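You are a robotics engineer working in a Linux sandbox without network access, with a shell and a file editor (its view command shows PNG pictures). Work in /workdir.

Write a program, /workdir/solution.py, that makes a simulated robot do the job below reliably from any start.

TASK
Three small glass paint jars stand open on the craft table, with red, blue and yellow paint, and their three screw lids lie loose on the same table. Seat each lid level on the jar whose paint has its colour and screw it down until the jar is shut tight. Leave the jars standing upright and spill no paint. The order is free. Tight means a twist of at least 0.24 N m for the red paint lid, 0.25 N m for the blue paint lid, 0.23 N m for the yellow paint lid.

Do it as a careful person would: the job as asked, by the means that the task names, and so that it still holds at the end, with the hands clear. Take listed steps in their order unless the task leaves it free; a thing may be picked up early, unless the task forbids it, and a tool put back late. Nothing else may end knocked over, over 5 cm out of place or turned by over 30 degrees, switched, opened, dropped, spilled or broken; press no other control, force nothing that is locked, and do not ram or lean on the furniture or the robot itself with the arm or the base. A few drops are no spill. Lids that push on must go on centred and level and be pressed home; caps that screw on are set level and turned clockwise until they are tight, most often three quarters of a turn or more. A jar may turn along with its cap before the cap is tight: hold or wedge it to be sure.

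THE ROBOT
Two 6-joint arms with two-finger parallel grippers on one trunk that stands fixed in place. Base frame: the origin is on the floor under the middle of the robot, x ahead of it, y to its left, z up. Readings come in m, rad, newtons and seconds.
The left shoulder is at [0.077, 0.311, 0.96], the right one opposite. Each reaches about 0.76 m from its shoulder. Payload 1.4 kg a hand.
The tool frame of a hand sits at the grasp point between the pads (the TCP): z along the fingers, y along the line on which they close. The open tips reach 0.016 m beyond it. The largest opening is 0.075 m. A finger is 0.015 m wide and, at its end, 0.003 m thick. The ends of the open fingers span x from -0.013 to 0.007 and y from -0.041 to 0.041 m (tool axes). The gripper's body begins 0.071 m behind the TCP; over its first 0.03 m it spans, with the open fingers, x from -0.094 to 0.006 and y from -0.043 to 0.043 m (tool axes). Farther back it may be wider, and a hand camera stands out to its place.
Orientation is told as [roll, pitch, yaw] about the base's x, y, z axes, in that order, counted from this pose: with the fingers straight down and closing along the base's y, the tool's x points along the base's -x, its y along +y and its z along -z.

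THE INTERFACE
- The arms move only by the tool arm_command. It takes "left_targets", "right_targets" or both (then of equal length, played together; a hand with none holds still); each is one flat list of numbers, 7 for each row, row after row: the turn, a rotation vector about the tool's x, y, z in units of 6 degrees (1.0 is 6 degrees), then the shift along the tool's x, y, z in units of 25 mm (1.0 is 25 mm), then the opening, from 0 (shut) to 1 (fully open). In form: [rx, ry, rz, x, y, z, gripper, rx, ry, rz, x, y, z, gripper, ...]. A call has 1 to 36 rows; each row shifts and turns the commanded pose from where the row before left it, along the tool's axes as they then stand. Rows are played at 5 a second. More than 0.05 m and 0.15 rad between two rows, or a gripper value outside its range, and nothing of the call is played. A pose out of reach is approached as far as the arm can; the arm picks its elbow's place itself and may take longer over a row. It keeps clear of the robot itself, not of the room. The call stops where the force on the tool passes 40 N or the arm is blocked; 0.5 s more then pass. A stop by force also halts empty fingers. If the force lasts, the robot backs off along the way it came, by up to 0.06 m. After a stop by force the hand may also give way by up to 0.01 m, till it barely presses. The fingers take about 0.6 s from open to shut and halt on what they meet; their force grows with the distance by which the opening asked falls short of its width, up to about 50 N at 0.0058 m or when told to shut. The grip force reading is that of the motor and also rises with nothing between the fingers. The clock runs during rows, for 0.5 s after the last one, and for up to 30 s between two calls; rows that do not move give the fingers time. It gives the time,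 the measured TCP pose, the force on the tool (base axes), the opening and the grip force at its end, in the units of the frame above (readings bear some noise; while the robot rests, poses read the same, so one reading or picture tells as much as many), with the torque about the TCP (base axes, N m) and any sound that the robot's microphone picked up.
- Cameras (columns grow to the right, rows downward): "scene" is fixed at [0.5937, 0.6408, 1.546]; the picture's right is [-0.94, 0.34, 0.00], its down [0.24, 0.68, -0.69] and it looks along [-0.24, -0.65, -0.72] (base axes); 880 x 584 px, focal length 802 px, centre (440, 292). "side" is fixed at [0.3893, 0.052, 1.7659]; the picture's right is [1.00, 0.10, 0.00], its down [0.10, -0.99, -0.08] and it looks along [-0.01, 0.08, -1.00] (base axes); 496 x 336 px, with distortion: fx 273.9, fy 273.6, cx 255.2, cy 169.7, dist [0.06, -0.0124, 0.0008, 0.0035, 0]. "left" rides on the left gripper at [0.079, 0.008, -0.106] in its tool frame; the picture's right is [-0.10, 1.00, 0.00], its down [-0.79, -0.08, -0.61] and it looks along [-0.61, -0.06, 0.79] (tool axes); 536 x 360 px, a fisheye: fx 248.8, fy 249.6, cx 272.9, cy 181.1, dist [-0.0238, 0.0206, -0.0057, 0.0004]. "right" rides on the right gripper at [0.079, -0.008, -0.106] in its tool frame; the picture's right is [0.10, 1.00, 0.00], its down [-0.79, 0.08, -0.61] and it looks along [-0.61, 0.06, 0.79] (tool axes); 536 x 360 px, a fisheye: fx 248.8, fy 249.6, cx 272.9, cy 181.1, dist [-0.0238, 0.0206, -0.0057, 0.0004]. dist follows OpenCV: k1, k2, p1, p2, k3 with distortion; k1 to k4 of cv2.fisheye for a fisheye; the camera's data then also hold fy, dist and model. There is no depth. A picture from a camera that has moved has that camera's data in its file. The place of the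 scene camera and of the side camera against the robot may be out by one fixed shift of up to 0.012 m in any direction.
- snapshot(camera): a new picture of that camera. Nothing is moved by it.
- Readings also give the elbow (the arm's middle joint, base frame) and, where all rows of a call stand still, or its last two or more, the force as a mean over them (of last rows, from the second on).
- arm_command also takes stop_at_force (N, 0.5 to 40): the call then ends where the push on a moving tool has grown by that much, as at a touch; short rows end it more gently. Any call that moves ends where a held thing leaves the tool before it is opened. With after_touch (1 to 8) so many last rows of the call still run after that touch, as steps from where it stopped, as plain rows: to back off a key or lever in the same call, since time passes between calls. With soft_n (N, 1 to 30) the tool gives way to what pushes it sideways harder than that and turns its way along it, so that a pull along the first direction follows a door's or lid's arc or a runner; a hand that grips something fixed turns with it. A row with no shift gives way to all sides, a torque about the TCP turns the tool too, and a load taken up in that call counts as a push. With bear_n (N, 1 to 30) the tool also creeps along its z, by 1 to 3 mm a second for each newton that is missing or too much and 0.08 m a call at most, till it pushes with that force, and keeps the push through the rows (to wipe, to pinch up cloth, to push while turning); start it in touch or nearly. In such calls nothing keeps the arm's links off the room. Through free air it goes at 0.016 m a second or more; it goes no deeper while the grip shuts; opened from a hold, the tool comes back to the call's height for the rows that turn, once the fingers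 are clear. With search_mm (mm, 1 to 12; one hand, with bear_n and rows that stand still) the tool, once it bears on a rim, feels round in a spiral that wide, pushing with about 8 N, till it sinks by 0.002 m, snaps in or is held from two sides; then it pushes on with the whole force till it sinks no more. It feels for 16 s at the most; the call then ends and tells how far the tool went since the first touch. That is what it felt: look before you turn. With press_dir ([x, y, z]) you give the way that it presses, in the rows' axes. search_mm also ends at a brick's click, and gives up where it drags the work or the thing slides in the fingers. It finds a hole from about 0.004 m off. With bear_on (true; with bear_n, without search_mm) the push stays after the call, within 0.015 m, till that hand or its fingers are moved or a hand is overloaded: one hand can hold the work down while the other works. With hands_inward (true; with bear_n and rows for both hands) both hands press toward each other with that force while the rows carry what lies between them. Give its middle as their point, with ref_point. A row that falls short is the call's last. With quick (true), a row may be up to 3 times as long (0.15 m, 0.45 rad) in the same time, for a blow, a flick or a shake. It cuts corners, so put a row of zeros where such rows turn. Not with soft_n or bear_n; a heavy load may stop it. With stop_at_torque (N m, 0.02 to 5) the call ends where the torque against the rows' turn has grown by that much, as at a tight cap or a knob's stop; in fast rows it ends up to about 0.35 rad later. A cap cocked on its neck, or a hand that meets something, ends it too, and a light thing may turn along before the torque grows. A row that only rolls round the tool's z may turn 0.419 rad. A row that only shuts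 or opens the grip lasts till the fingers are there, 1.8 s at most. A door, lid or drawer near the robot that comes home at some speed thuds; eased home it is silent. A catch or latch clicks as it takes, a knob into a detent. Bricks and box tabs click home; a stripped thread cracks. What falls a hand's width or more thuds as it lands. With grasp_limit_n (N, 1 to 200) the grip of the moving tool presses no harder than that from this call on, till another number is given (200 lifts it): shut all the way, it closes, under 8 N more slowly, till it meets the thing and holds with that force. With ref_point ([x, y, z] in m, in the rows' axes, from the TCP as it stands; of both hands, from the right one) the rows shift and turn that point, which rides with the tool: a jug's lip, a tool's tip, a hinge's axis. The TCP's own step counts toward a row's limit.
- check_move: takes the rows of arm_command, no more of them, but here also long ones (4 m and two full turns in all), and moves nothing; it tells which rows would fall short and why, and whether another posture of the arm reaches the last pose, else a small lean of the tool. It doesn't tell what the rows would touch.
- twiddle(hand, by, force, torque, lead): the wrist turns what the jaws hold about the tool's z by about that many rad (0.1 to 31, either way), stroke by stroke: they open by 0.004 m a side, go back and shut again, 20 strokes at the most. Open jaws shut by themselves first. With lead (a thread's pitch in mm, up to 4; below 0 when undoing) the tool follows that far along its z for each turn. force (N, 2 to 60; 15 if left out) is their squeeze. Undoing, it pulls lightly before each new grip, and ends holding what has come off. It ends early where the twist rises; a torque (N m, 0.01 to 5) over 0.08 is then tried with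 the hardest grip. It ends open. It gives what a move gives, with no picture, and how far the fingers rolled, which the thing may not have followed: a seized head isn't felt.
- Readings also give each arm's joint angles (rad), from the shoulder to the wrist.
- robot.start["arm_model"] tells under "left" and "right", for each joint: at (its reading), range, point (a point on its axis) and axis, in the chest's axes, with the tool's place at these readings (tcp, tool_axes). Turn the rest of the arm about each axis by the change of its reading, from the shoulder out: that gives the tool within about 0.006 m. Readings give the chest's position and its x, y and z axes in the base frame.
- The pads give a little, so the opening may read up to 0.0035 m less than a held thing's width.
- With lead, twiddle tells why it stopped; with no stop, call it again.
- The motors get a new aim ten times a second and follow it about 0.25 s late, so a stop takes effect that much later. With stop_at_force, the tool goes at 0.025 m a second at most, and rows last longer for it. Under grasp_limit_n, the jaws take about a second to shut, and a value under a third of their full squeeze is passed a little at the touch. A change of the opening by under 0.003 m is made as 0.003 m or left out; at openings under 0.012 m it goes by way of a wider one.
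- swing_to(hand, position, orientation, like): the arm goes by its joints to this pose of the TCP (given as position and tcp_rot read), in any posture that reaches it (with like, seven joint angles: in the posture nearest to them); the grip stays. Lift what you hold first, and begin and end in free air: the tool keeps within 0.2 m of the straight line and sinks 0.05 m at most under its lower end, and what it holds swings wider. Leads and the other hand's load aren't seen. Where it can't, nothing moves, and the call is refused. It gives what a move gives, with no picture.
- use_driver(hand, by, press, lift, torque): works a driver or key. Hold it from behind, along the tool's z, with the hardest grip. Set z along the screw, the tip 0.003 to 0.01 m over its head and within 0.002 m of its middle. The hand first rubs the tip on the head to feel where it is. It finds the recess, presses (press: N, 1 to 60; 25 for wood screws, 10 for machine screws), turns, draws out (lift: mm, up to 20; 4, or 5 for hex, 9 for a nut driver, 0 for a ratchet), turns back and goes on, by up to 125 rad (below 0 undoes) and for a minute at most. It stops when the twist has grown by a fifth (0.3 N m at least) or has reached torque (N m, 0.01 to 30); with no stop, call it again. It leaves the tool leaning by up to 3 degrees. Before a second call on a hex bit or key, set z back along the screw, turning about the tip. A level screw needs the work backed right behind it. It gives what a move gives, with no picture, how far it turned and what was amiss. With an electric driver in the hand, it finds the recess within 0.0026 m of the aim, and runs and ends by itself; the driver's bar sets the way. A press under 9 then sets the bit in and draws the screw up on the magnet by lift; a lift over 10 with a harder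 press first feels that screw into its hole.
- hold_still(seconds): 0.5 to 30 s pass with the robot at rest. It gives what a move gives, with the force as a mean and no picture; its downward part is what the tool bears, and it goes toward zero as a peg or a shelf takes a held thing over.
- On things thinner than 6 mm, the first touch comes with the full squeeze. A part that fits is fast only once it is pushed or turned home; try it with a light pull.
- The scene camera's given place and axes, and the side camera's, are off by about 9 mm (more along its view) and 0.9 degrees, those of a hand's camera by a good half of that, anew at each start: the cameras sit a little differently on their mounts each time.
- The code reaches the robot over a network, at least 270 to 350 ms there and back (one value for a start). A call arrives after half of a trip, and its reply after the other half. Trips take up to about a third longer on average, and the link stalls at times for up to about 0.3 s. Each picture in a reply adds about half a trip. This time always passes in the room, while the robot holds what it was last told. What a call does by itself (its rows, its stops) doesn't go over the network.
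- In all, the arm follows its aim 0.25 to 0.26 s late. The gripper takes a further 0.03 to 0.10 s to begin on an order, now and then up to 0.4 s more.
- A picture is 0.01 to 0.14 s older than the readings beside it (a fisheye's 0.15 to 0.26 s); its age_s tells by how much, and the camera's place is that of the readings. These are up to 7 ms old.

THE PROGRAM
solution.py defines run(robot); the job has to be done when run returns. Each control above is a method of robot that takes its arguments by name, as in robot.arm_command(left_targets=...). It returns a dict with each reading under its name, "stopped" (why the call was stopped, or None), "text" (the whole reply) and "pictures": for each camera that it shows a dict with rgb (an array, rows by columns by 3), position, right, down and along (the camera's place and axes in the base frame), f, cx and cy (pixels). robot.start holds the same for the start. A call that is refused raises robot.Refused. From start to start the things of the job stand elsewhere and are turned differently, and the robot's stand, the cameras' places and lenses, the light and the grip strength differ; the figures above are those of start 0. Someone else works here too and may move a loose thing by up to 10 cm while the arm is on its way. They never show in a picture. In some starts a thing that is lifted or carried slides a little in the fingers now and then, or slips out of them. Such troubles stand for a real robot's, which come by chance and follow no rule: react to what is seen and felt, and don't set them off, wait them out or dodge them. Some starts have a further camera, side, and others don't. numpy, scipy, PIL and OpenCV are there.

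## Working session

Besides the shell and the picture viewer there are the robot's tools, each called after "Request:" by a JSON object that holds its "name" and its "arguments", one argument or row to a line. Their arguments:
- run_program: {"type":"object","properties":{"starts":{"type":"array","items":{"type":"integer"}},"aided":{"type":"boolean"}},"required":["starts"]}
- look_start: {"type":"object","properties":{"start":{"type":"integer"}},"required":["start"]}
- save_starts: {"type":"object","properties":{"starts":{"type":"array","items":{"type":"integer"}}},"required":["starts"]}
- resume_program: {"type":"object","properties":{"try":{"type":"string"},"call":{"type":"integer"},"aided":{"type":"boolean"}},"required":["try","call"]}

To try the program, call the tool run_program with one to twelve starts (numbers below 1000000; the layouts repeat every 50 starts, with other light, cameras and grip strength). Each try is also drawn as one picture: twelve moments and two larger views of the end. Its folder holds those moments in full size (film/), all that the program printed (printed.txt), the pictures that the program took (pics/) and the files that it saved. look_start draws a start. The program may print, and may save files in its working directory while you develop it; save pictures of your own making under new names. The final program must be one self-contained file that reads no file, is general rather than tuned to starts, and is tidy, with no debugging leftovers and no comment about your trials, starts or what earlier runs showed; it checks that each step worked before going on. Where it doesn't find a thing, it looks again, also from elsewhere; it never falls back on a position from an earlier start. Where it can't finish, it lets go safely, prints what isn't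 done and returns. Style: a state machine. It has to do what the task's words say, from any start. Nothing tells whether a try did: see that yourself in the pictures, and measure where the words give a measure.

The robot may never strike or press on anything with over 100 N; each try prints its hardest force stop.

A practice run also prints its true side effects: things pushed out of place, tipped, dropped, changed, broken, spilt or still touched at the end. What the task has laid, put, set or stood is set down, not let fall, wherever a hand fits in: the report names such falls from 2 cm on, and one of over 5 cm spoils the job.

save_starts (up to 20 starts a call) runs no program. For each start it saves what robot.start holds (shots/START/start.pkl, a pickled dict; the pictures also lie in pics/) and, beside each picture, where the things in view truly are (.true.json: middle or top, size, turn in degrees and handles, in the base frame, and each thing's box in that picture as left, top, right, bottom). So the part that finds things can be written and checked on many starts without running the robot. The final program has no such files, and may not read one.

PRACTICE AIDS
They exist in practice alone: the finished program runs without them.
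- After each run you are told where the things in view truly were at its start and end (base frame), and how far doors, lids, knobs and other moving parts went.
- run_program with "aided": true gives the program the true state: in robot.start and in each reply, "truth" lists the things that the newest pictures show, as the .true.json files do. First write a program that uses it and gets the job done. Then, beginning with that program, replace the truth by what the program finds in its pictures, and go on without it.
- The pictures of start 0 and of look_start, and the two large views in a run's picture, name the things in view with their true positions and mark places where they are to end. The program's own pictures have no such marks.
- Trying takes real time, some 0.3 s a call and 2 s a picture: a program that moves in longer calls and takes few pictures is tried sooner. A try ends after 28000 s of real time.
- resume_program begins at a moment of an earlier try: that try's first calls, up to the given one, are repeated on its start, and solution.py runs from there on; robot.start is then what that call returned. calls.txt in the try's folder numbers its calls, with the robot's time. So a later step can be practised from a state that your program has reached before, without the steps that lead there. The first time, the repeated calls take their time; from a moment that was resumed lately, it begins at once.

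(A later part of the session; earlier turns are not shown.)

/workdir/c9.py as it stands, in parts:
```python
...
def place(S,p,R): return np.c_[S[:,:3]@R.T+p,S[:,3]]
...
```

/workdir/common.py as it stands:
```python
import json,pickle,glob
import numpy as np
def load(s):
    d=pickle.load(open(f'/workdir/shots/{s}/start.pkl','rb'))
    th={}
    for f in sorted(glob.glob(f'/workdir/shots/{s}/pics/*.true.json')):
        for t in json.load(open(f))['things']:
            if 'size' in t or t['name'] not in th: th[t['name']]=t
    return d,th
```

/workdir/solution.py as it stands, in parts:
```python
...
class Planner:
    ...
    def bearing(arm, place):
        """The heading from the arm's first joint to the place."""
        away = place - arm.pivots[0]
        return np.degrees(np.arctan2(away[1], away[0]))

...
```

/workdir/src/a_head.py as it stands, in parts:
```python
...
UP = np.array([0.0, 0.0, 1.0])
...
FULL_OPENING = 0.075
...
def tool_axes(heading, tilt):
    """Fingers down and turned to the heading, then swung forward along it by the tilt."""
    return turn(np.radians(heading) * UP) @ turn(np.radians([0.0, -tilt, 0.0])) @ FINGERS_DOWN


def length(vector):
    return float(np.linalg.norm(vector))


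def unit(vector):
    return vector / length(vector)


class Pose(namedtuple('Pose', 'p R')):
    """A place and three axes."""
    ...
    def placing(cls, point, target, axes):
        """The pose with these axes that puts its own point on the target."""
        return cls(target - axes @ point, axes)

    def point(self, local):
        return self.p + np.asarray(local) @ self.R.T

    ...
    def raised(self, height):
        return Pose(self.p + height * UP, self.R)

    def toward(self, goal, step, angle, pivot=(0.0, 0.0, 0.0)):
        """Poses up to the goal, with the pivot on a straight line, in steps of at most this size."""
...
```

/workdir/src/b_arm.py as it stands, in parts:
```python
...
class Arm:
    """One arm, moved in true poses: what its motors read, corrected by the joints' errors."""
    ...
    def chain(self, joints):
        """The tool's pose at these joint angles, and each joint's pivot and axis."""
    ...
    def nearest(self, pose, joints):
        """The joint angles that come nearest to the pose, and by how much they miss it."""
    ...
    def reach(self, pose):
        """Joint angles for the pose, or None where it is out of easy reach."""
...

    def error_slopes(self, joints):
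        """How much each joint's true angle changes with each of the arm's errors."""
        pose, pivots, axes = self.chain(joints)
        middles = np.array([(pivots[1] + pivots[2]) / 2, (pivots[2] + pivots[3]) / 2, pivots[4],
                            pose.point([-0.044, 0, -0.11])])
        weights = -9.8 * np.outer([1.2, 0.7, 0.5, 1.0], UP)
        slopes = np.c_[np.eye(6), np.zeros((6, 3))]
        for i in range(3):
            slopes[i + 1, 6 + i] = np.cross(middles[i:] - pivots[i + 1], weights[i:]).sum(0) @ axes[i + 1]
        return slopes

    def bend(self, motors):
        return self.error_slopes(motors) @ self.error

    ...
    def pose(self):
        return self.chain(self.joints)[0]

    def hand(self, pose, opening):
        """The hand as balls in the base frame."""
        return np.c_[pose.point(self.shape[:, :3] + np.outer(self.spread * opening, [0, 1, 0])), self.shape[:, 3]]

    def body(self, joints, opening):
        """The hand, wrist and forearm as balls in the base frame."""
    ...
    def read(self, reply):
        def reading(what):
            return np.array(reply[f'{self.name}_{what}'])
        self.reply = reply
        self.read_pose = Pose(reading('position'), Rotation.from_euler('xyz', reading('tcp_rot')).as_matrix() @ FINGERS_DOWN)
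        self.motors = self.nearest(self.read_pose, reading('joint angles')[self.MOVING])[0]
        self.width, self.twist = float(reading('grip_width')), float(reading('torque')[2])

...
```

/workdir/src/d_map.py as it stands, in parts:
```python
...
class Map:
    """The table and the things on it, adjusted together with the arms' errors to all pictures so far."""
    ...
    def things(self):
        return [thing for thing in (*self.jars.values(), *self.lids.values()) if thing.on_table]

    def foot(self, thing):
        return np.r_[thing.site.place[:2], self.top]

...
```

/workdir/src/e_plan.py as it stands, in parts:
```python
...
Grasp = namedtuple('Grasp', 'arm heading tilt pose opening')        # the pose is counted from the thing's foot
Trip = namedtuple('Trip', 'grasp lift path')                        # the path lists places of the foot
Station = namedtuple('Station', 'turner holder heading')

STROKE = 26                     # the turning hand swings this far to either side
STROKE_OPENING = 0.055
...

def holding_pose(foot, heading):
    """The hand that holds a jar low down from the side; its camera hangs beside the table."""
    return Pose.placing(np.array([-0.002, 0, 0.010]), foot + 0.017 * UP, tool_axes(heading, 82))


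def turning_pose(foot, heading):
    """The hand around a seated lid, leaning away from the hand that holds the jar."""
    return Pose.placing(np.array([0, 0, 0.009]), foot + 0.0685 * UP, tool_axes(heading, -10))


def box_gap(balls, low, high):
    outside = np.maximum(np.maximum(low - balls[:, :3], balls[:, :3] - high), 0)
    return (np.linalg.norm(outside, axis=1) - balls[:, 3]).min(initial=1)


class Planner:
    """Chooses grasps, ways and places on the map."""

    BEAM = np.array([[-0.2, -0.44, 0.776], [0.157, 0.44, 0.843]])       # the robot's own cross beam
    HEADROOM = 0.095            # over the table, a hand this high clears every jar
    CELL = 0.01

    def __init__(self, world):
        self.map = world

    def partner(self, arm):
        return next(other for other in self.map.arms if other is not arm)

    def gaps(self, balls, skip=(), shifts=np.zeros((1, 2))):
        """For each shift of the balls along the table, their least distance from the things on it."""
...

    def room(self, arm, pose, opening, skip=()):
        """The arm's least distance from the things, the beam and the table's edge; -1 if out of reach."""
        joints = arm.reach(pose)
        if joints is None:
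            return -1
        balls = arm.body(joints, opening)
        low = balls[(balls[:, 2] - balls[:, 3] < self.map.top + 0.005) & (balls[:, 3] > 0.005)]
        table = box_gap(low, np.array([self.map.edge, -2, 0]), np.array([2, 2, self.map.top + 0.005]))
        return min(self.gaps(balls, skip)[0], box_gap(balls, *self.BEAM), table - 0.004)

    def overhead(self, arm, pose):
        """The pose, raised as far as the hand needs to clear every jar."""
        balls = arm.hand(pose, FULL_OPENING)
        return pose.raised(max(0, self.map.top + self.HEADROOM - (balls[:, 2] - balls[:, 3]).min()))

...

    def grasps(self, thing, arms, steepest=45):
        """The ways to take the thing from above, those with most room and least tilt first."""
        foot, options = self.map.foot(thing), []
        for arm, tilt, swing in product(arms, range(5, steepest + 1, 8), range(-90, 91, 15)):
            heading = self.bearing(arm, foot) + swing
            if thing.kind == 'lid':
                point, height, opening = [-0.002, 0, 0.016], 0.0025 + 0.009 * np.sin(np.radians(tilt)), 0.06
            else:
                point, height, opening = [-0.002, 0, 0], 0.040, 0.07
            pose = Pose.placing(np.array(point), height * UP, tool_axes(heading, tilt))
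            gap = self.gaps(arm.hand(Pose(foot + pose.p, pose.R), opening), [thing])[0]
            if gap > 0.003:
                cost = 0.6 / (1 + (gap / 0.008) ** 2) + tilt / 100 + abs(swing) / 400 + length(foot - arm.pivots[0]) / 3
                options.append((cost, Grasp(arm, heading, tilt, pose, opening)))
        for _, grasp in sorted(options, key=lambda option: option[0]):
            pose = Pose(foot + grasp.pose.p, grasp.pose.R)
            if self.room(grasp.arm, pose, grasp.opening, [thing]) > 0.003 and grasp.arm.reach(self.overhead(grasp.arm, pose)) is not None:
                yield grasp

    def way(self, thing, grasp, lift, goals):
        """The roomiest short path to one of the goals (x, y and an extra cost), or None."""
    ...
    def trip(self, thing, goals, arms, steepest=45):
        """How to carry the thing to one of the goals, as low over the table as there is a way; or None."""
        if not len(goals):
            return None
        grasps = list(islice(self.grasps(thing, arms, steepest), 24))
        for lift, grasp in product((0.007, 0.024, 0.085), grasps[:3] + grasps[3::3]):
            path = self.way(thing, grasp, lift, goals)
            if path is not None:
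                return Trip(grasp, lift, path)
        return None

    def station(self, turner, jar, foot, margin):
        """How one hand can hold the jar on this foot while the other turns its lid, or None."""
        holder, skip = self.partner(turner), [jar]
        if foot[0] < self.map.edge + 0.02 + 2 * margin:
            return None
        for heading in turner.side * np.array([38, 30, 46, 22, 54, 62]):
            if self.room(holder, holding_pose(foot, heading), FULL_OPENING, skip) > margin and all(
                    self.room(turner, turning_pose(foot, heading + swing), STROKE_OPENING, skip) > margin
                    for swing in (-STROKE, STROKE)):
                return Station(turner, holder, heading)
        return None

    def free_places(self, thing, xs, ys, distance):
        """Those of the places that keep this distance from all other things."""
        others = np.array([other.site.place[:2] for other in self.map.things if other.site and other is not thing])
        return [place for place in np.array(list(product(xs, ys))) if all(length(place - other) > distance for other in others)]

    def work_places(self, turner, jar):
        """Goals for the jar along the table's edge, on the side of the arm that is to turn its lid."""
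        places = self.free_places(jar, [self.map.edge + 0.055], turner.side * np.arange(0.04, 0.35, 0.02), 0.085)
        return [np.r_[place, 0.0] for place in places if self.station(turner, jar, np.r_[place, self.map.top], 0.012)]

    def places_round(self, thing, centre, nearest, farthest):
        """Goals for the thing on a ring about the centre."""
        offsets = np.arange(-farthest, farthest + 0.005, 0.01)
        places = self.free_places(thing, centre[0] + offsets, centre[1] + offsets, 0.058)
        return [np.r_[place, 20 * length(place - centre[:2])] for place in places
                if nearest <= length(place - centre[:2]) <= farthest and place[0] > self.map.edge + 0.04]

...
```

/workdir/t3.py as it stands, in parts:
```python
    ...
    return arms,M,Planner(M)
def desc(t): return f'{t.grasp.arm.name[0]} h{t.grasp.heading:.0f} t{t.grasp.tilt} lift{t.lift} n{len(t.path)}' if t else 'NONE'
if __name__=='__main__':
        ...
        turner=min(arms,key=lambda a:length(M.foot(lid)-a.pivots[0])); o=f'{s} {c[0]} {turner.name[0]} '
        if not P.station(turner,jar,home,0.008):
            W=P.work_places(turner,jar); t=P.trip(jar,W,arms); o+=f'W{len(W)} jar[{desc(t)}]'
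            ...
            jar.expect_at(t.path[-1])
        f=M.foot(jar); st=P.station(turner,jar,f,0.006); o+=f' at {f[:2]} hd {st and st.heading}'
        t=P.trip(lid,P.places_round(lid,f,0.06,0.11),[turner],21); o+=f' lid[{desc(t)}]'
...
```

```bash
cd /workdir && python3 - <<'EOF'
s=open('/workdir/src/e_plan.py').read()
s=s.replace("Station = namedtuple('Station', 'turner holder heading')","Station = namedtuple('Station', 'turner holder heading tilt room')")
s=s.replace('''def holding_pose(foot, heading):
    """The hand that holds a jar low down from the side; its camera hangs beside the table."""
    return Pose.placing(np.array([-0.002, 0, 0.010]), foot + 0.017 * UP, tool_axes(heading, 82))''','''def holding_pose(foot, heading, tilt):
    """The hand that holds a jar low down from the side; its camera hangs beside the table."""
    return Pose.placing(np.array([-0.002, 0, 0.0115]), foot + 0.0145 * UP, tool_axes(heading, tilt))''')
s=s.replace("np.array([0, 0, 0.009]), foot + 0.0685 * UP","np.array([0.002, 0, 0.009]), foot + 0.0695 * UP")
a=s.index("    def room("); b=s.index("    def overhead(")
s=s[:a]+'''    def room(self, arm, pose, opening, skip=()):
        """The arm's least distance from the things, the table's edge and the beam; negative if it has none."""
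        balls = arm.hand(pose, opening)
        low = balls[(balls[:, 2] - balls[:, 3] < self.map.top + 0.005) & (balls[:, 3] > 0.005)]
        table = box_gap(low, np.array([self.map.edge, -2, 0]), np.array([2, 2, self.map.top + 0.005])) - 0.002
        joints = arm.reach(pose) if table > 0 else None
        if joints is None:
            return -1
        balls, as_read = arm.body(joints, opening), arm.body(joints - arm.bend(joints), opening)
        return min(self.gaps(balls, skip)[0], table, box_gap(balls, *self.BEAM), box_gap(as_read, *self.BEAM) - self.GUARD)

'''+s[b:]
s=s.replace("""    HEADROOM = 0.095 ""","""    GUARD = 0.012               # the arm refuses to come nearer to the beam, going by its readings
    HEADROOM = 0.095 """)
a=s.index("    def station("); b=s.index("    def free_places(")
s=s[:a]+'''    def station(self, turner, jar, foot, margin):
        """How one hand can hold the jar on this foot while the other turns its lid, or None.

        The flatter the holding hand lies, the more room it leaves for the turning one.
        """
        holder, options = self.partner(turner), []
        if foot[0] < self.map.edge + 0.03:
            return None
        for tilt in (82, 78, 74, 71):
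            for heading in turner.side * np.arange(30, 67, 4):
                room = self.room(holder, holding_pose(foot, heading, tilt), FULL_OPENING, [jar])
                if room > margin:
                    options.append(Station(turner, holder, heading, tilt, room))
            if any(option.room > 0.01 for option in options):
                break
        for option in sorted(options, key=self.doubt):
            if all(self.room(turner, turning_pose(foot, option.heading + swing), STROKE_OPENING, [jar]) > margin
                   for swing in (-STROKE, STROKE)):
                return option
        return None

    @staticmethod
    def doubt(station):
        return (82 - station.tilt) / 40 + 0.002 / station.room + abs(station.heading) / 1000

'''+s[b:]
a=s.index("        places = self.free_places(jar, [self.map.edge + 0.055]"); b=s.index("    def places_round(")
s=s[:a]+'''        places = self.free_places(jar, [self.map.edge + 0.05], turner.side * np.arange(0.06, 0.35, 0.03), 0.085)
        stations = [self.station(turner, jar, np.r_[place, self.map.top], 0.006) for place in places]
        return [np.r_[place, 2 * self.doubt(station)] for place, station in zip(places, stations) if station]

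'''+s[b:]
a=s.index("        grasps = list(islice("); b=s.index("    def station(")
s=s[:a]+'''
        def serves(grasp):
            wrists = np.c_[goals[:, :2], np.full(len(goals), self.map.top)] + grasp.pose.point(Arm.WRIST)
            within = np.linalg.norm(wrists - grasp.arm.pivots[1], axis=1) < Arm.STRETCH - 0.012
            return within.any() and goals[within, 2].min() < goals[:, 2].min() + 0.3

        goals = np.array(goals)
        grasps = list(islice(self.grasps(thing, arms, steepest, serves), 24))
        for lift, grasp in product((0.007, 0.024, 0.085), grasps[:3] + grasps[3::3]):
            path = self.way(thing, grasp, lift, goals)
            if path is not None:
                return Trip(grasp, lift, path)
        return None

'''+s[b:]
s=s.replace("def grasps(self, thing, arms, steepest=45):","def grasps(self, thing, arms, steepest, serves):")
s=s.replace("""            gap = self.gaps(arm.hand(Pose(foot + pose.p, pose.R), opening), [thing])[0]
            if gap > 0.003:
""","""            grasp = Grasp(arm, heading, tilt, pose, opening)
            gap = self.gaps(arm.hand(Pose(foot + pose.p, pose.R), opening), [thing])[0]
            if gap > 0.003 and serves(grasp):
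""").replace("options.append((cost, Grasp(arm, heading, tilt, pose, opening)))","options.append((cost, grasp))")
open('/workdir/src/e_plan.py','w').write(s)
s=open('/workdir/t3.py').read()
s=s.replace("hd {st and st.heading}","hd {st and (int(st.heading),st.tilt,round(float(st.room),3))}").replace("home,0.008)","home,0.01)").replace("f,0.006)","f,0.003)")
open('/workdir/t3.py','w').write(s)
EOF
(python3 t3.py $(seq 0 19) > /tmp/a.txt &  python3 t3.py $(seq 20 39) > /tmp/b.txt; wait); cat /tmp/a.txt /tmp/b.txt | awk 'NR%3==0 || /NONE|None|lift0.0[28]/'
```

```text
0 r l W10 jar[l h-8 t13 lift0.007 n22] at [0.37 0.33] hd (46, 82, 0.018) lid[l h-18 t5 lift0.007 n18] hook 5.547 back[l h6 t5 lift0.007 n21] 0.010 1.1s
1 r l W10 jar[l h-26 t5 lift0.007 n26] at [0.32 0.27] hd (54, 74, 0.012) lid[l h-27 t5 lift0.007 n17] hook -6.56 back[l h-7 t5 lift0.007 n21] 0.000 1.7s
2 r l W10 jar[l h-12 t5 lift0.007 n23] at [0.32 0.27] hd (54, 74, 0.012) lid[l h-20 t5 lift0.007 n12] hook -6.55 back[l h-7 t5 lift0.007 n23] 0.000 1.6s
3 r l W10 jar[l h-8 t13 lift0.007 n22] at [0.37 0.33] hd (46, 82, 0.018) lid[l h-18 t5 lift0.007 n18] hook 5.587 back[l h6 t5 lift0.007 n21] 0.010 1.1s
4 r l W10 jar[l h-16 t5 lift0.007 n23] at [0.32 0.27] hd (54, 74, 0.012) lid[l h-20 t5 lift0.007 n12] hook -6.60 back[l h-7 t5 lift0.007 n21] 0.000 1.6s
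5 r l W10 jar[l h-16 t5 lift0.007 n23] at [0.32 0.27] hd (54, 74, 0.012) lid[l h-20 t5 lift0.007 n12] hook -6.57 back[l h-7 t5 lift0.007 n22] 0.000 1.6s
6 r l W10 jar[l h-10 t5 lift0.007 n23] at [0.32 0.3 ] hd (54, 74, 0.012) lid[l h-13 t5 lift0.007 n10] hook 0.024 back[l h0 t5 lift0.007 n23] 0.000 1.6s
7 r l W10 jar[l h-4 t13 lift0.007 n21] at [0.37 0.33] hd (46, 82, 0.018) lid[l h-11 t5 lift0.007 n13] hook 5.549 back[l h6 t5 lift0.007 n21] 0.000 1.1s
8 b l W10 jar[r h49 t29 lift0.007 n21] at [0.37 0.18] hd (50, 82, 0.015) lid[l h-35 t13 lift0.007 n14] hook -21.1 back[NONE] 4.9s
8 r l W4 jar[l h-21 t21 lift0.007 n29] at [0.37 0.33] hd (46, 82, 0.018) lid[l h-18 t5 lift0.007 n18] hook 5.532 back[NONE] 4.6s
9 r l W10 jar[l h-31 t5 lift0.007 n12] at [0.37 0.18] hd (50, 82, 0.015) lid[l h-3 t5 lift0.007 n7] hook -21.1 back[l h-21 t5 lift0.007 n13] 0.000 1.2s
10 b r W10 jar[r h18 t29 lift0.007 n26] at [ 0.42 -0.21] hd (-30, 82, 0.03) lid[r h76 t21 lift0.007 n21] hook 14.01 back[NONE] 4.9s
10 r l W10 jar[l h-19 t37 lift0.007 n24] at [0.42 0.21] hd (30, 82, 0.03) lid[l h-21 t13 lift0.007 n11] hook -14.0 back[l h-29 t29 lift0.007 n23] 0.000 2.5s
11 r l W10 jar[l h-38 t13 lift0.007 n13] at [0.42 0.12] hd (34, 82, 0.029) lid[l h-16 t5 lift0.007 n7] hook -26.5 back[l h-27 t5 lift0.007 n12] 0.010 1.2s
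12 y r W10 jar[r h17 t21 lift0.007 n19] at [ 0.42 -0.15] hd (-34, 82, 0.03) lid[r h10 t13 lift0.007 n11] hook 22.62 back[NONE] 5.0s
12 r l W10 jar[l h-15 t29 lift0.007 n23] at [0.42 0.12] hd (34, 82, 0.029) lid[l h-16 t5 lift0.007 n7] hook -26.5 back[l h-27 t29 lift0.007 n23] 0.000 2.1s
13 r l W10 jar[l h-17 t13 lift0.007 n25] at [0.37 0.33] hd (46, 82, 0.018) lid[l h-18 t5 lift0.007 n18] hook 5.512 back[l h21 t5 lift0.007 n20] 0.014 1.5s
14 r l W10 jar[l h-32 t29 lift0.007 n23] at [0.37 0.18] hd (50, 82, 0.015) lid[l h-18 t5 lift0.007 n7] hook -21.1 back[NONE] 5.0s
15 r l W10 jar[l h-27 t5 lift0.007 n7] at [0.42 0.12] hd (34, 82, 0.029) lid[l h-1 t5 lift0.007 n7] hook -26.5 back[l h-27 t5 lift0.007 n7] 0.000 1.2s
16 r l W10 jar[l h-14 t5 lift0.007 n22] at [0.32 0.27] hd (54, 74, 0.012) lid[l h-20 t5 lift0.007 n12] hook -6.58 back[l h-7 t5 lift0.007 n22] 0.000 1.7s
17 r l W10 jar[l h-14 t29 lift0.007 n23] at [0.42 0.12] hd (34, 82, 0.029) lid[l h-16 t5 lift0.007 n7] hook -26.5 back[NONE] 4.3s
18 y r  at [ 0.352 -0.02 ] hd (-50, 71, 0.019) lid[r h5 t5 lift0.024 n30] hook 43.79 2.0s
18 r l W8 jar[l h-28 t29 lift0.007 n29] at [0.37 0.18] hd (50, 82, 0.015) lid[l h-24 t5 lift0.007 n8] hook -21.1 back[l h-21 t21 lift0.007 n22] 0.010 1.9s
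19 b r W7 jar[r h27 t29 lift0.007 n22] at [ 0.37 -0.18] hd (-50, 82, 0.015) lid[r h34 t5 lift0.007 n17] hook 21.15 back[NONE] 4.8s
19 r l W9 jar[l h-23 t21 lift0.007 n26] at [0.37 0.18] hd (50, 82, 0.015) lid[l h-24 t5 lift0.007 n8] hook -21.1 back[l h-6 t13 lift0.007 n20] 0.000 2.0s
20 r l W10 jar[l h-31 t13 lift0.007 n22] at [0.37 0.18] hd (50, 82, 0.015) lid[l h-24 t5 lift0.007 n8] hook -21.1 back[l h-21 t5 lift0.007 n17] 0.010 1.4s
21 r l W6 jar[l h-15 t13 lift0.007 n23] at [0.37 0.33] hd (46, 82, 0.018) lid[l h-18 t5 lift0.007 n18] hook 5.510 back[l h6 t5 lift0.007 n19] 0.010 1.0s
22 r l W8 jar[l h-37 t5 lift0.007 n17] at [0.32 0.21] hd (50, 71, 0.017) lid[l h-13 t5 lift0.007 n7] hook -19.0 back[l h-19 t5 lift0.007 n17] 0.000 1.4s
23 r l W10 jar[l h-13 t29 lift0.007 n23] at [0.42 0.24] hd (30, 82, 0.03) lid[l h-16 t5 lift0.007 n9] hook -9.46 back[l h-24 t21 lift0.007 n22] 0.014 2.0s
24 r l W10 jar[l h-28 t29 lift0.007 n24] at [0.37 0.18] hd (50, 82, 0.015) lid[l h-18 t5 lift0.007 n7] hook -21.2 back[l h-36 t21 lift0.007 n22] 0.014 2.4s
25 r l W10 jar[l h-25 t29 lift0.007 n29] at [0.37 0.18] hd (50, 82, 0.015) lid[l h-24 t5 lift0.007 n8] hook -21.1 back[NONE] 4.7s
26 r l W10 jar[l h-53 t13 lift0.007 n13] at [0.42 0.12] hd (34, 82, 0.029) lid[l h-16 t5 lift0.007 n7] hook -26.5 back[l h-27 t5 lift0.007 n13] 0.000 1.0s
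27 r l W10 jar[l h-16 t21 lift0.007 n22] at [0.37 0.18] hd (50, 82, 0.015) lid[l h-24 t5 lift0.007 n8] hook -21.2 back[l h-6 t13 lift0.007 n22] 0.000 1.8s
28 r l W6 jar[l h-15 t29 lift0.007 n20] at [0.42 0.21] hd (30, 82, 0.03) lid[l h-10 t5 lift0.007 n7] hook -14.0 back[NONE] 4.2s
29 r l W10 jar[l h-20 t5 lift0.007 n27] at [0.32 0.27] hd (54, 74, 0.012) lid[l h-20 t5 lift0.007 n12] hook -6.53 back[l h-7 t5 lift0.007 n22] 0.000 1.7s
30 b l W8 jar[r h17 t13 lift0.024 n21] at [0.37 0.12] hd (34, 74, 0.014) lid[l h25 t13 lift0.007 n13] hook -30.1 back[l h-30 t13 lift0.007 n21] 0.000 2.9s
30 r l W8 jar[l h-27 t21 lift0.007 n20] at [0.37 0.18] hd (50, 82, 0.015) lid[l h-18 t5 lift0.007 n7] hook -21.1 back[l h-6 t13 lift0.007 n19] 0.010 2.2s
31 r l W10 jar[l h-28 t5 lift0.007 n11] at [0.37 0.18] hd (50, 82, 0.015) lid[l h-18 t5 lift0.007 n7] hook -21.1 back[l h-21 t5 lift0.007 n12] 0.000 1.3s
32 r l W10 jar[l h-22 t5 lift0.007 n23] at [0.32 0.27] hd (54, 74, 0.012) lid[l h-27 t5 lift0.007 n17] hook -6.55 back[l h-7 t5 lift0.007 n21] 0.000 1.7s
33 b l W10 jar[l h-27 t21 lift0.007 n40] at [0.37 0.33] hd (46, 82, 0.018) lid[l h-120 t5 lift0.007 n25] hook 5.567 back[NONE] 5.6s
33 r l W7 jar[l h-36 t5 lift0.007 n13] at [0.37 0.18] hd (50, 82, 0.015) lid[l h-11 t5 lift0.007 n7] hook -21.1 back[l h-21 t5 lift0.007 n13] 0.000 1.0s
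34 b l W5 jar[r h62 t37 lift0.007 n32] at [0.37 0.24] hd (50, 82, 0.015) lid[l h-45 t5 lift0.007 n15] hook -10.9 back[NONE] 5.8s
34 r l W0 jar[NONE] !!!!
35 b r W4 jar[r h24 t29 lift0.007 n23] at [ 0.37 -0.24] hd (-50, 82, 0.015) lid[r h79 t13 lift0.007 n19] hook 10.93 back[NONE] 4.9s
35 r l W10 jar[l h-47 t5 lift0.007 n19] at [0.37 0.18] hd (50, 82, 0.015) lid[l h-24 t5 lift0.007 n8] hook -21.1 back[l h-21 t5 lift0.007 n16] 0.000 1.3s
36 r l W10 jar[l h-32 t13 lift0.007 n20] at [0.37 0.18] hd (50, 82, 0.015) lid[l h-24 t5 lift0.007 n8] hook -21.1 back[l h-21 t5 lift0.007 n17] 0.000 1.3s
37 r l W8 jar[l h-16 t13 lift0.007 n20] at [0.37 0.18] hd (50, 82, 0.015) lid[l h21 t5 lift0.007 n8] hook -21.1 back[l h-21 t5 lift0.007 n19] 0.010 1.1s
38 b l W9 jar[r h28 t29 lift0.007 n31] at [0.37 0.18] hd (50, 82, 0.015) lid[l h55 t13 lift0.007 n12] hook -21.1 back[NONE] 6.7s
38 r l W3 jar[l h-18 t21 lift0.007 n26] at [0.37 0.33] hd (46, 82, 0.018) lid[l h-18 t5 lift0.007 n18] hook 5.527 back[l h21 t13 lift0.007 n22] 0.000 1.7s
39 r l W10 jar[l h-14 t29 lift0.007 n23] at [0.42 0.24] hd (30, 82, 0.03) lid[l h-16 t5 lift0.007 n9] hook -9.47 back[NONE] 4.4s
```

```bash
cd /workdir && cat > src/e_plan.py <<'EOF'
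# ------------------------------------------------------------------------------------- the planner

STROKE = 26                     # the turning hand swings this far to either side
STROKE_OPENING = 0.055
HOOK_TILT = 18                  # by this much the lid leans while it is hooked over the neck

Trip = namedtuple('Trip', 'grasp lift path')            # the path lists places of the thing's foot
Station = namedtuple('Station', 'turner holder heading tilt room')


class Grasp(namedtuple('Grasp', 'arm swing tilt point height opening')):
    """A hand on a thing, with its point at this height, swung away from the arm's own bearing."""

    def heading(self, foot):
        return self.arm.bearing(foot) + self.swing

    def pose(self, foot):
        return Pose.placing(np.array(self.point), foot + self.height * UP, tool_axes(self.heading(foot), self.tilt))


def holding_pose(foot, heading, tilt):
    """The hand that holds a jar low down from the side; its camera hangs beside the table."""
    return Pose.placing(np.array([-0.002, 0, 0.0115]), foot + 0.0145 * UP, tool_axes(heading, tilt))


def turning_pose(foot, heading):
    """The hand around a seated lid, leaning away from the hand that holds the jar."""
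    return Pose.placing(np.array([0.002, 0, 0.009]), foot + 0.0695 * UP, tool_axes(heading, -10))


def box_gap(balls, low, high):
    outside = np.maximum(np.maximum(low - balls[:, :3], balls[:, :3] - high), 0)
    return (np.linalg.norm(outside, axis=1) - balls[:, 3]).min(initial=1)


def level(points):
    """The x and y of points, as complex numbers."""
    return points[..., 0] + 1j * points[..., 1]


class Planner:
    """Chooses grasps, ways and places on the map. A goal is an x, a y and the cost of ending there."""

    BEAM = np.array([[-0.2, -0.44, 0.776], [0.157, 0.44, 0.843]])       # the robot's own cross beam
    GUARD = 0.012               # the arm refuses to come nearer to the beam, going by its readings
    HEADROOM = 0.095            # over the table, a hand this high clears every jar
    CELL = 0.01

    def __init__(self, world):
        self.map = world

    def partner(self, arm):
        return next(other for other in self.map.arms if other is not arm)

    def gaps(self, balls, skip, shifts=np.zeros(1), turns=np.ones(1)):
        """The balls' least distance from the things on the table, for each turn and shift along it."""
        balls = balls[balls[:, 2] - balls[:, 3] < self.map.top + self.HEADROOM]
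        places, least = np.outer(turns, level(balls)) + shifts[:, None], np.full(len(shifts), 0.03)
        for thing in self.map.things:
            if thing.site and thing is not skip:
                beside = np.abs(places - level(thing.site.place)) - thing.radius
                above = balls[:, 2] - self.map.top - thing.height
                gap = np.hypot(np.maximum(beside, 0), np.maximum(above, 0)) - balls[:, 3]
                least = np.minimum(least, gap.min(1, initial=1))
        return least

    def room(self, arm, pose, opening, skip):
        """The arm's least distance from the things, the table's edge and the beam; negative if it has none."""
        balls = arm.hand(pose, opening)
        low = balls[(balls[:, 2] - balls[:, 3] < self.map.top + 0.005) & (balls[:, 3] > 0.005)]
        table = box_gap(low, np.array([self.map.edge, -2, 0]), np.array([2, 2, self.map.top + 0.005])) - 0.002
        joints = arm.reach(pose) if table > 0 else None
        if joints is None:
            return -1
        balls, as_read = arm.body(joints, opening), arm.body(joints - arm.bend(joints), opening)
        return min(self.gaps(balls, skip)[0], table, box_gap(balls, *self.BEAM), box_gap(as_read, *self.BEAM) - self.GUARD)

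    def overhead(self, arm, pose):
        """The pose, raised as far as the hand needs to clear every jar."""
        balls = arm.hand(pose, FULL_OPENING)
        return pose.raised(max(0, self.map.top + self.HEADROOM - (balls[:, 2] - balls[:, 3]).min()))

    def route(self, arm, goal):
        """True joint angles that lead straight up, across and straight down to the goal."""
        def along(poses):
            for pose in poses:
                route.append(arm.nearest(pose, route[-1])[0])

        route, over = [arm.joints], self.overhead(arm, goal)
        along(arm.pose.toward(self.overhead(arm, arm.pose), 0.02, 0.1))
        first, last = route[-1], arm.nearest(over, arm.rest)[0]
        count = int(max(np.abs(last - first).max() / 0.09, length(over.p - arm.chain(first)[0].p) / 0.035)) + 1
        for joints in np.linspace(first, last, count + 1)[1:]:
            route.append(arm.nearest(self.overhead(arm, arm.chain(joints)[0]), joints)[0])
        along(over.toward(goal, 0.02, 0.1))
        return route[1:]

    def grasps(self, thing, arms, steepest, goals):
        """The ways to take the thing that also reach a good goal, those with most room and least tilt first."""
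        foot, options = self.map.foot(thing), []
        good = [np.r_[goal[:2], foot[2]] for goal in goals if goal[2] < goals[:, 2].min() + 0.3]
        for arm, tilt, swing in product(arms, range(5, steepest + 1, 8), range(-90, 91, 15)):
            if thing.kind == 'lid':
                grasp = Grasp(arm, swing, tilt, (-0.002, 0, 0.016), 0.0025 + 0.009 * np.sin(np.radians(tilt)), 0.06)
            else:
                grasp = Grasp(arm, swing, tilt, (-0.002, 0, 0), 0.04, 0.07)
            gap = self.gaps(arm.hand(grasp.pose(foot), grasp.opening), thing)[0]
            if gap > 0.003:
                cost = 0.6 / (1 + (gap / 0.008) ** 2) + tilt / 100 + abs(swing) / 400 + length(foot - arm.pivots[0]) / 3
                options.append((cost, grasp))
        for _, grasp in sorted(options, key=lambda option: option[0]):
            arm, end = grasp.arm, min(good, key=lambda place: length(place - grasp.arm.pivots[0]))
            poses = [grasp.pose(end), self.overhead(arm, grasp.pose(end)), self.overhead(arm, grasp.pose(foot))]
            if all(arm.reach(pose) is not None for pose in poses) and self.room(arm, grasp.pose(foot), grasp.opening, thing) > 0.003:
                yield grasp

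    def tolls(self, thing, grasp, lift):
        """What it costs to carry the thing over each free cell of a grid that starts at its foot."""
        arm, foot, edge = grasp.arm, self.map.foot(thing), self.map.edge
        cells = [(0, 0)] + [(i, j) for i in range(-45, 46) for j in range(-80, 81)
                            if edge < foot[0] + i * self.CELL < edge + Map.WORK_DEPTH and abs(foot[1] + j * self.CELL) < 0.42]
        places = level(foot + self.CELL * np.c_[cells, np.zeros(len(cells))])
        outward = places - level(arm.pivots[0])
        turns = np.exp(1j * (np.angle(outward) - np.angle(outward[0])))
        rim = (thing.radius - 0.001) * np.exp(1j * np.arange(12) * np.pi / 6)
        rim = np.c_[foot[0] + rim.real, foot[1] + rim.imag, np.full((12, 2), [foot[2] + lift + 0.002, 0.002])]
        balls = np.vstack([arm.hand(grasp.pose(foot + lift * UP), 2 * thing.radius), rim, rim.mean(0)])
        gaps = self.gaps(balls, thing, places - turns * places[0], turns)

        away, spare = unit((foot - arm.pivots[0]) * [1, 1, 0]), 0.0
        while arm.reach(grasp.pose(foot + (spare + 0.01) * away)) is not None:
            spare += 0.01
        free = (gaps > min(0.005, gaps[0] - 0.0005)) & (np.abs(outward) < np.abs(outward[0]) + spare + 0.004)
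        depth = places.real - edge
        tolls = 1 + (0.012 / np.maximum(gaps, 0.001)) ** 3 + 300 * np.abs(depth - np.clip(depth, 0.045, 0.25))
        return {cell: toll for cell, toll, is_free in zip(cells, tolls, free) if is_free}

    def way(self, thing, grasp, lift, goals):
        """The roomiest short path to one of the goals, or None."""
        foot, tolls = self.map.foot(thing), self.tolls(thing, grasp, lift)
        costs, parents, queue = {}, {}, [(0.0, (0, 0), None)]
        while queue:
            cost, cell, parent = heapq.heappop(queue)
            if cell not in costs:
                costs[cell], parents[cell] = cost, parent
                for i, j in product((-1, 0, 1), repeat=2):
                    near = cell[0] + i, cell[1] + j
                    if near in tolls and near not in costs:
                        heapq.heappush(queue, (cost + self.CELL * (i * i + j * j) ** 0.5 * tolls[near], near, cell))

        ends = [(tuple(np.round((goal[:2] - foot[:2]) / self.CELL).astype(int)), goal) for goal in goals]
        ends = sorted((end for end in ends if end[0] in costs), key=lambda end: costs[end[0]] + end[1][2])
        for cell, goal in ends[:6]:
            last, steps = np.r_[goal[:2], foot[2]], []
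            while cell:
                steps, cell = [foot + self.CELL * np.r_[cell, 0]] + steps, parents[cell]
            path = uniform_filter1d(np.array([foot] + steps[:-1] + [last] * 2), 3, axis=0, mode='nearest')[1:]
            checks = [(place + lift * UP, 2 * thing.radius) for place in path[4::5]] + [(last, grasp.opening)]
            if all(self.room(grasp.arm, grasp.pose(place), opening, thing) > 0.003 for place, opening in checks):
                return path
        return None

    def trip(self, thing, goals, arms, steepest=45):
        """How to carry the thing to one of the goals, as low over the table as there is a way; or None."""
        if not goals:
            return None
        grasps = list(islice(self.grasps(thing, arms, steepest, np.array(goals)), 21))
        for lift, grasp in product((0.007, 0.022, 0.085), grasps[:3] + grasps[3::3]):
            path = self.way(thing, grasp, lift, goals)
            if path is not None:
                return Trip(grasp, lift, path)
        return None

    def station(self, turner, jar, foot, margin):
        """How one hand can hold the jar on this foot while the other turns its lid, or None."""
        holder, options = self.partner(turner), []
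        if not 0.032 < foot[0] - self.map.edge < 0.12:
            return None
        for tilt in (82, 78, 74, 71):
            for heading in turner.side * np.arange(30, 67, 4):
                room = self.room(holder, holding_pose(foot, heading, tilt), FULL_OPENING, jar)
                if room > margin:
                    options.append(Station(turner, holder, heading, tilt, room))
            if any(option.room > 0.01 for option in options):
                break
        for option in sorted(options, key=self.doubt):
            if all(self.room(turner, turning_pose(foot, option.heading + swing), STROKE_OPENING, jar) > margin
                   for swing in (-STROKE, STROKE)):
                return option
        return None

    @staticmethod
    def doubt(station):
        """The flatter the holding hand lies, the more room it leaves for the turning one."""
        return (82 - station.tilt) / 40 + 0.002 / station.room + abs(station.heading) / 1000

    def free_places(self, thing, xs, ys, distance):
        """Those of the places that keep this distance from all other things."""
        others = [other.site.place[:2] for other in self.map.things if other.site and other is not thing]
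        return [place for place in np.array(list(product(xs, ys))) if all(length(place - other) > distance for other in others)]

    def work_places(self, turner, jar):
        """Goals for the jar along the table's edge, on the side of the arm that is to turn its lid."""
        places = self.free_places(jar, [self.map.edge + 0.05], turner.side * np.arange(0.06, 0.35, 0.03), 0.08)
        stations = [self.station(turner, jar, np.r_[place, self.map.top], 0.006) for place in places]
        return [np.r_[place, 2 * self.doubt(station)] for place, station in zip(places, stations) if station]

    def places_round(self, thing, centre, nearest, farthest):
        """Goals for the thing on a ring about the centre."""
        offsets = np.arange(-farthest, farthest + 0.005, 0.01)
        places = self.free_places(thing, centre[0] + offsets, centre[1] + offsets, 0.056)
        return [np.r_[place, 20 * length(place - centre[:2])] for place in places
                if nearest <= length(place - centre[:2]) <= farthest and place[0] > self.map.edge + 0.035]

    def hook_heading(self, grasp, jar):
        """The heading along which the held lid is hooked over the jar's neck, or None."""
        arm, foot = grasp.arm, self.map.foot(jar)
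        for swing in (0, 15, -15, 30, -30, 45, -45, 60, -60):
            heading = np.clip(arm.bearing(foot) + swing, -70, 70)
            poses = [Pose(foot + height * UP, tool_axes(heading, grasp.tilt + lean))
                     for height, lean in ((0.078, 0), (0.088, HOOK_TILT), (0.125, HOOK_TILT))]
            if all(self.room(arm, pose, grasp.opening, jar) > 0.008 for pose in poses):
                return heading
        return None


EOF
python3 - <<'EOF'
s=open('/workdir/src/b_arm.py').read()
s=s.replace('''    def error_slopes(self''','''    def bearing(self, place):
        """The heading from the arm's first joint to the place."""
        return np.degrees(np.arctan2(place[1] - self.pivots[0, 1], place[0] - self.pivots[0, 0]))

    def error_slopes(self''')
open('/workdir/src/b_arm.py','w').write(s)
s=open('/workdir/t3.py').read()
s=s.replace("h{t.grasp.heading:.0f}","s{t.grasp.swing:.0f}")
open('/workdir/t3.py','w').write(s)
EOF
(python3 t3.py $(seq 0 19) > /tmp/a.txt &  python3 t3.py $(seq 20 39) > /tmp/b.txt; wait); cat /tmp/a.txt /tmp/b.txt | awk 'NR%7==0 || /NONE|None|lift0.0[28]/'
```

```text
2 y r W10 jar[r s0 t5 lift0.007 n11] at [ 0.32 -0.21] hd (-50, 71, 0.017) lid[r s0 t5 lift0.007 n10] hook 19.10 back[r s0 t5 lift0.007 n12] 0.000 2.0s
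4 b l W10 jar[r s0 t5 lift0.007 n29] at [0.32 0.12] hd (54, 71, 0.014) lid[l s0 t5 lift0.007 n11] hook -34.7 back[r s0 t13 lift0.007 n26] 0.000 2.0s
6 r l W10 jar[l s0 t5 lift0.007 n22] at [0.32 0.3 ] hd (54, 74, 0.012) lid[l s0 t5 lift0.007 n9] hook 0.024 back[l s0 t5 lift0.007 n22] 0.000 1.7s
9 y r W10 jar[r s0 t13 lift0.007 n19] at [ 0.37 -0.18] hd (-50, 82, 0.015) lid[r s0 t5 lift0.007 n10] hook 21.15 back[r s0 t13 lift0.007 n19] 0.000 1.7s
11 b l W10 jar[r s0 t37 lift0.007 n28] at [0.42 0.09] hd (34, 82, 0.027) lid[l s-45 t21 lift0.007 n10] hook -30.2 back[l s0 t37 lift0.007 n22] 0.010 2.1s
13 r l W10 jar[l s0 t13 lift0.007 n24] at [0.37 0.33] hd (46, 82, 0.018) lid[l s0 t5 lift0.007 n17] hook 5.512 back[l s0 t13 lift0.007 n20] 0.000 1.6s
16 y r W10 jar[r s0 t5 lift0.007 n8] at [ 0.32 -0.21] hd (-50, 71, 0.017) lid[r s0 t5 lift0.007 n10] hook 19.11 back[r s0 t5 lift0.007 n8] 0.000 2.0s
18 b r W7 jar[r s0 t5 lift0.007 n8] at [ 0.37 -0.18] hd (-50, 82, 0.015) lid[r s0 t5 lift0.007 n16] hook 21.14 back[r s0 t5 lift0.007 n8] 0.000 1.2s
20 r l W10 jar[l s0 t13 lift0.007 n21] at [0.37 0.18] hd (50, 82, 0.015) lid[l s0 t5 lift0.007 n7] hook -21.1 back[l s0 t13 lift0.007 n16] 0.000 1.6s
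23 y r W10 jar[r s0 t5 lift0.007 n5] at [ 0.42 -0.09] hd (-34, 82, 0.027) lid[r s0 t13 lift0.007 n16] hook 30.25 back[r s0 t5 lift0.007 n3] 0.020 1.3s
25 b r W5 jar[r s0 t21 lift0.007 n20] at [ 0.37 -0.12] hd (-50, 78, 0.018) lid[r s0 t5 lift0.007 n10] hook 30.13 back[r s45 t13 lift0.007 n20] 0.000 1.6s
27 r l W10 jar[l s0 t21 lift0.007 n21] at [0.37 0.18] hd (50, 82, 0.015) lid[l s0 t5 lift0.007 n7] hook -21.2 back[l s0 t13 lift0.007 n21] 0.000 1.6s
30 y r  at [ 0.377 -0.008] hd (-42, 71, 0.025) lid[r s0 t5 lift0.007 n21] hook 42.65 0.6s
32 b r W6 jar[r s0 t5 lift0.007 n22] at [ 0.32 -0.3 ] hd (-54, 74, 0.012) lid[r s0 t5 lift0.007 n29] hook 0.024 back[r s0 t5 lift0.007 n22] 0.000 1.6s
34 r l W4 jar[l s0 t21 lift0.007 n26] at [0.37 0.27] hd (46, 82, 0.015) lid[l s0 t5 lift0.007 n6] hook -5.54 back[l s0 t21 lift0.007 n22] 0.000 1.5s
37 y r  at [0.383 0.003] hd (-38, 71, 0.025) lid[r s0 t5 lift0.007 n20] hook 43.16 0.5s
39 b l W10 jar[r s-15 t29 lift0.007 n46] at [0.42 0.09] hd (34, 82, 0.027) lid[l s-30 t21 lift0.007 n9] hook -30.2 back[r s0 t29 lift0.007 n26] 0.000 2.0s
```

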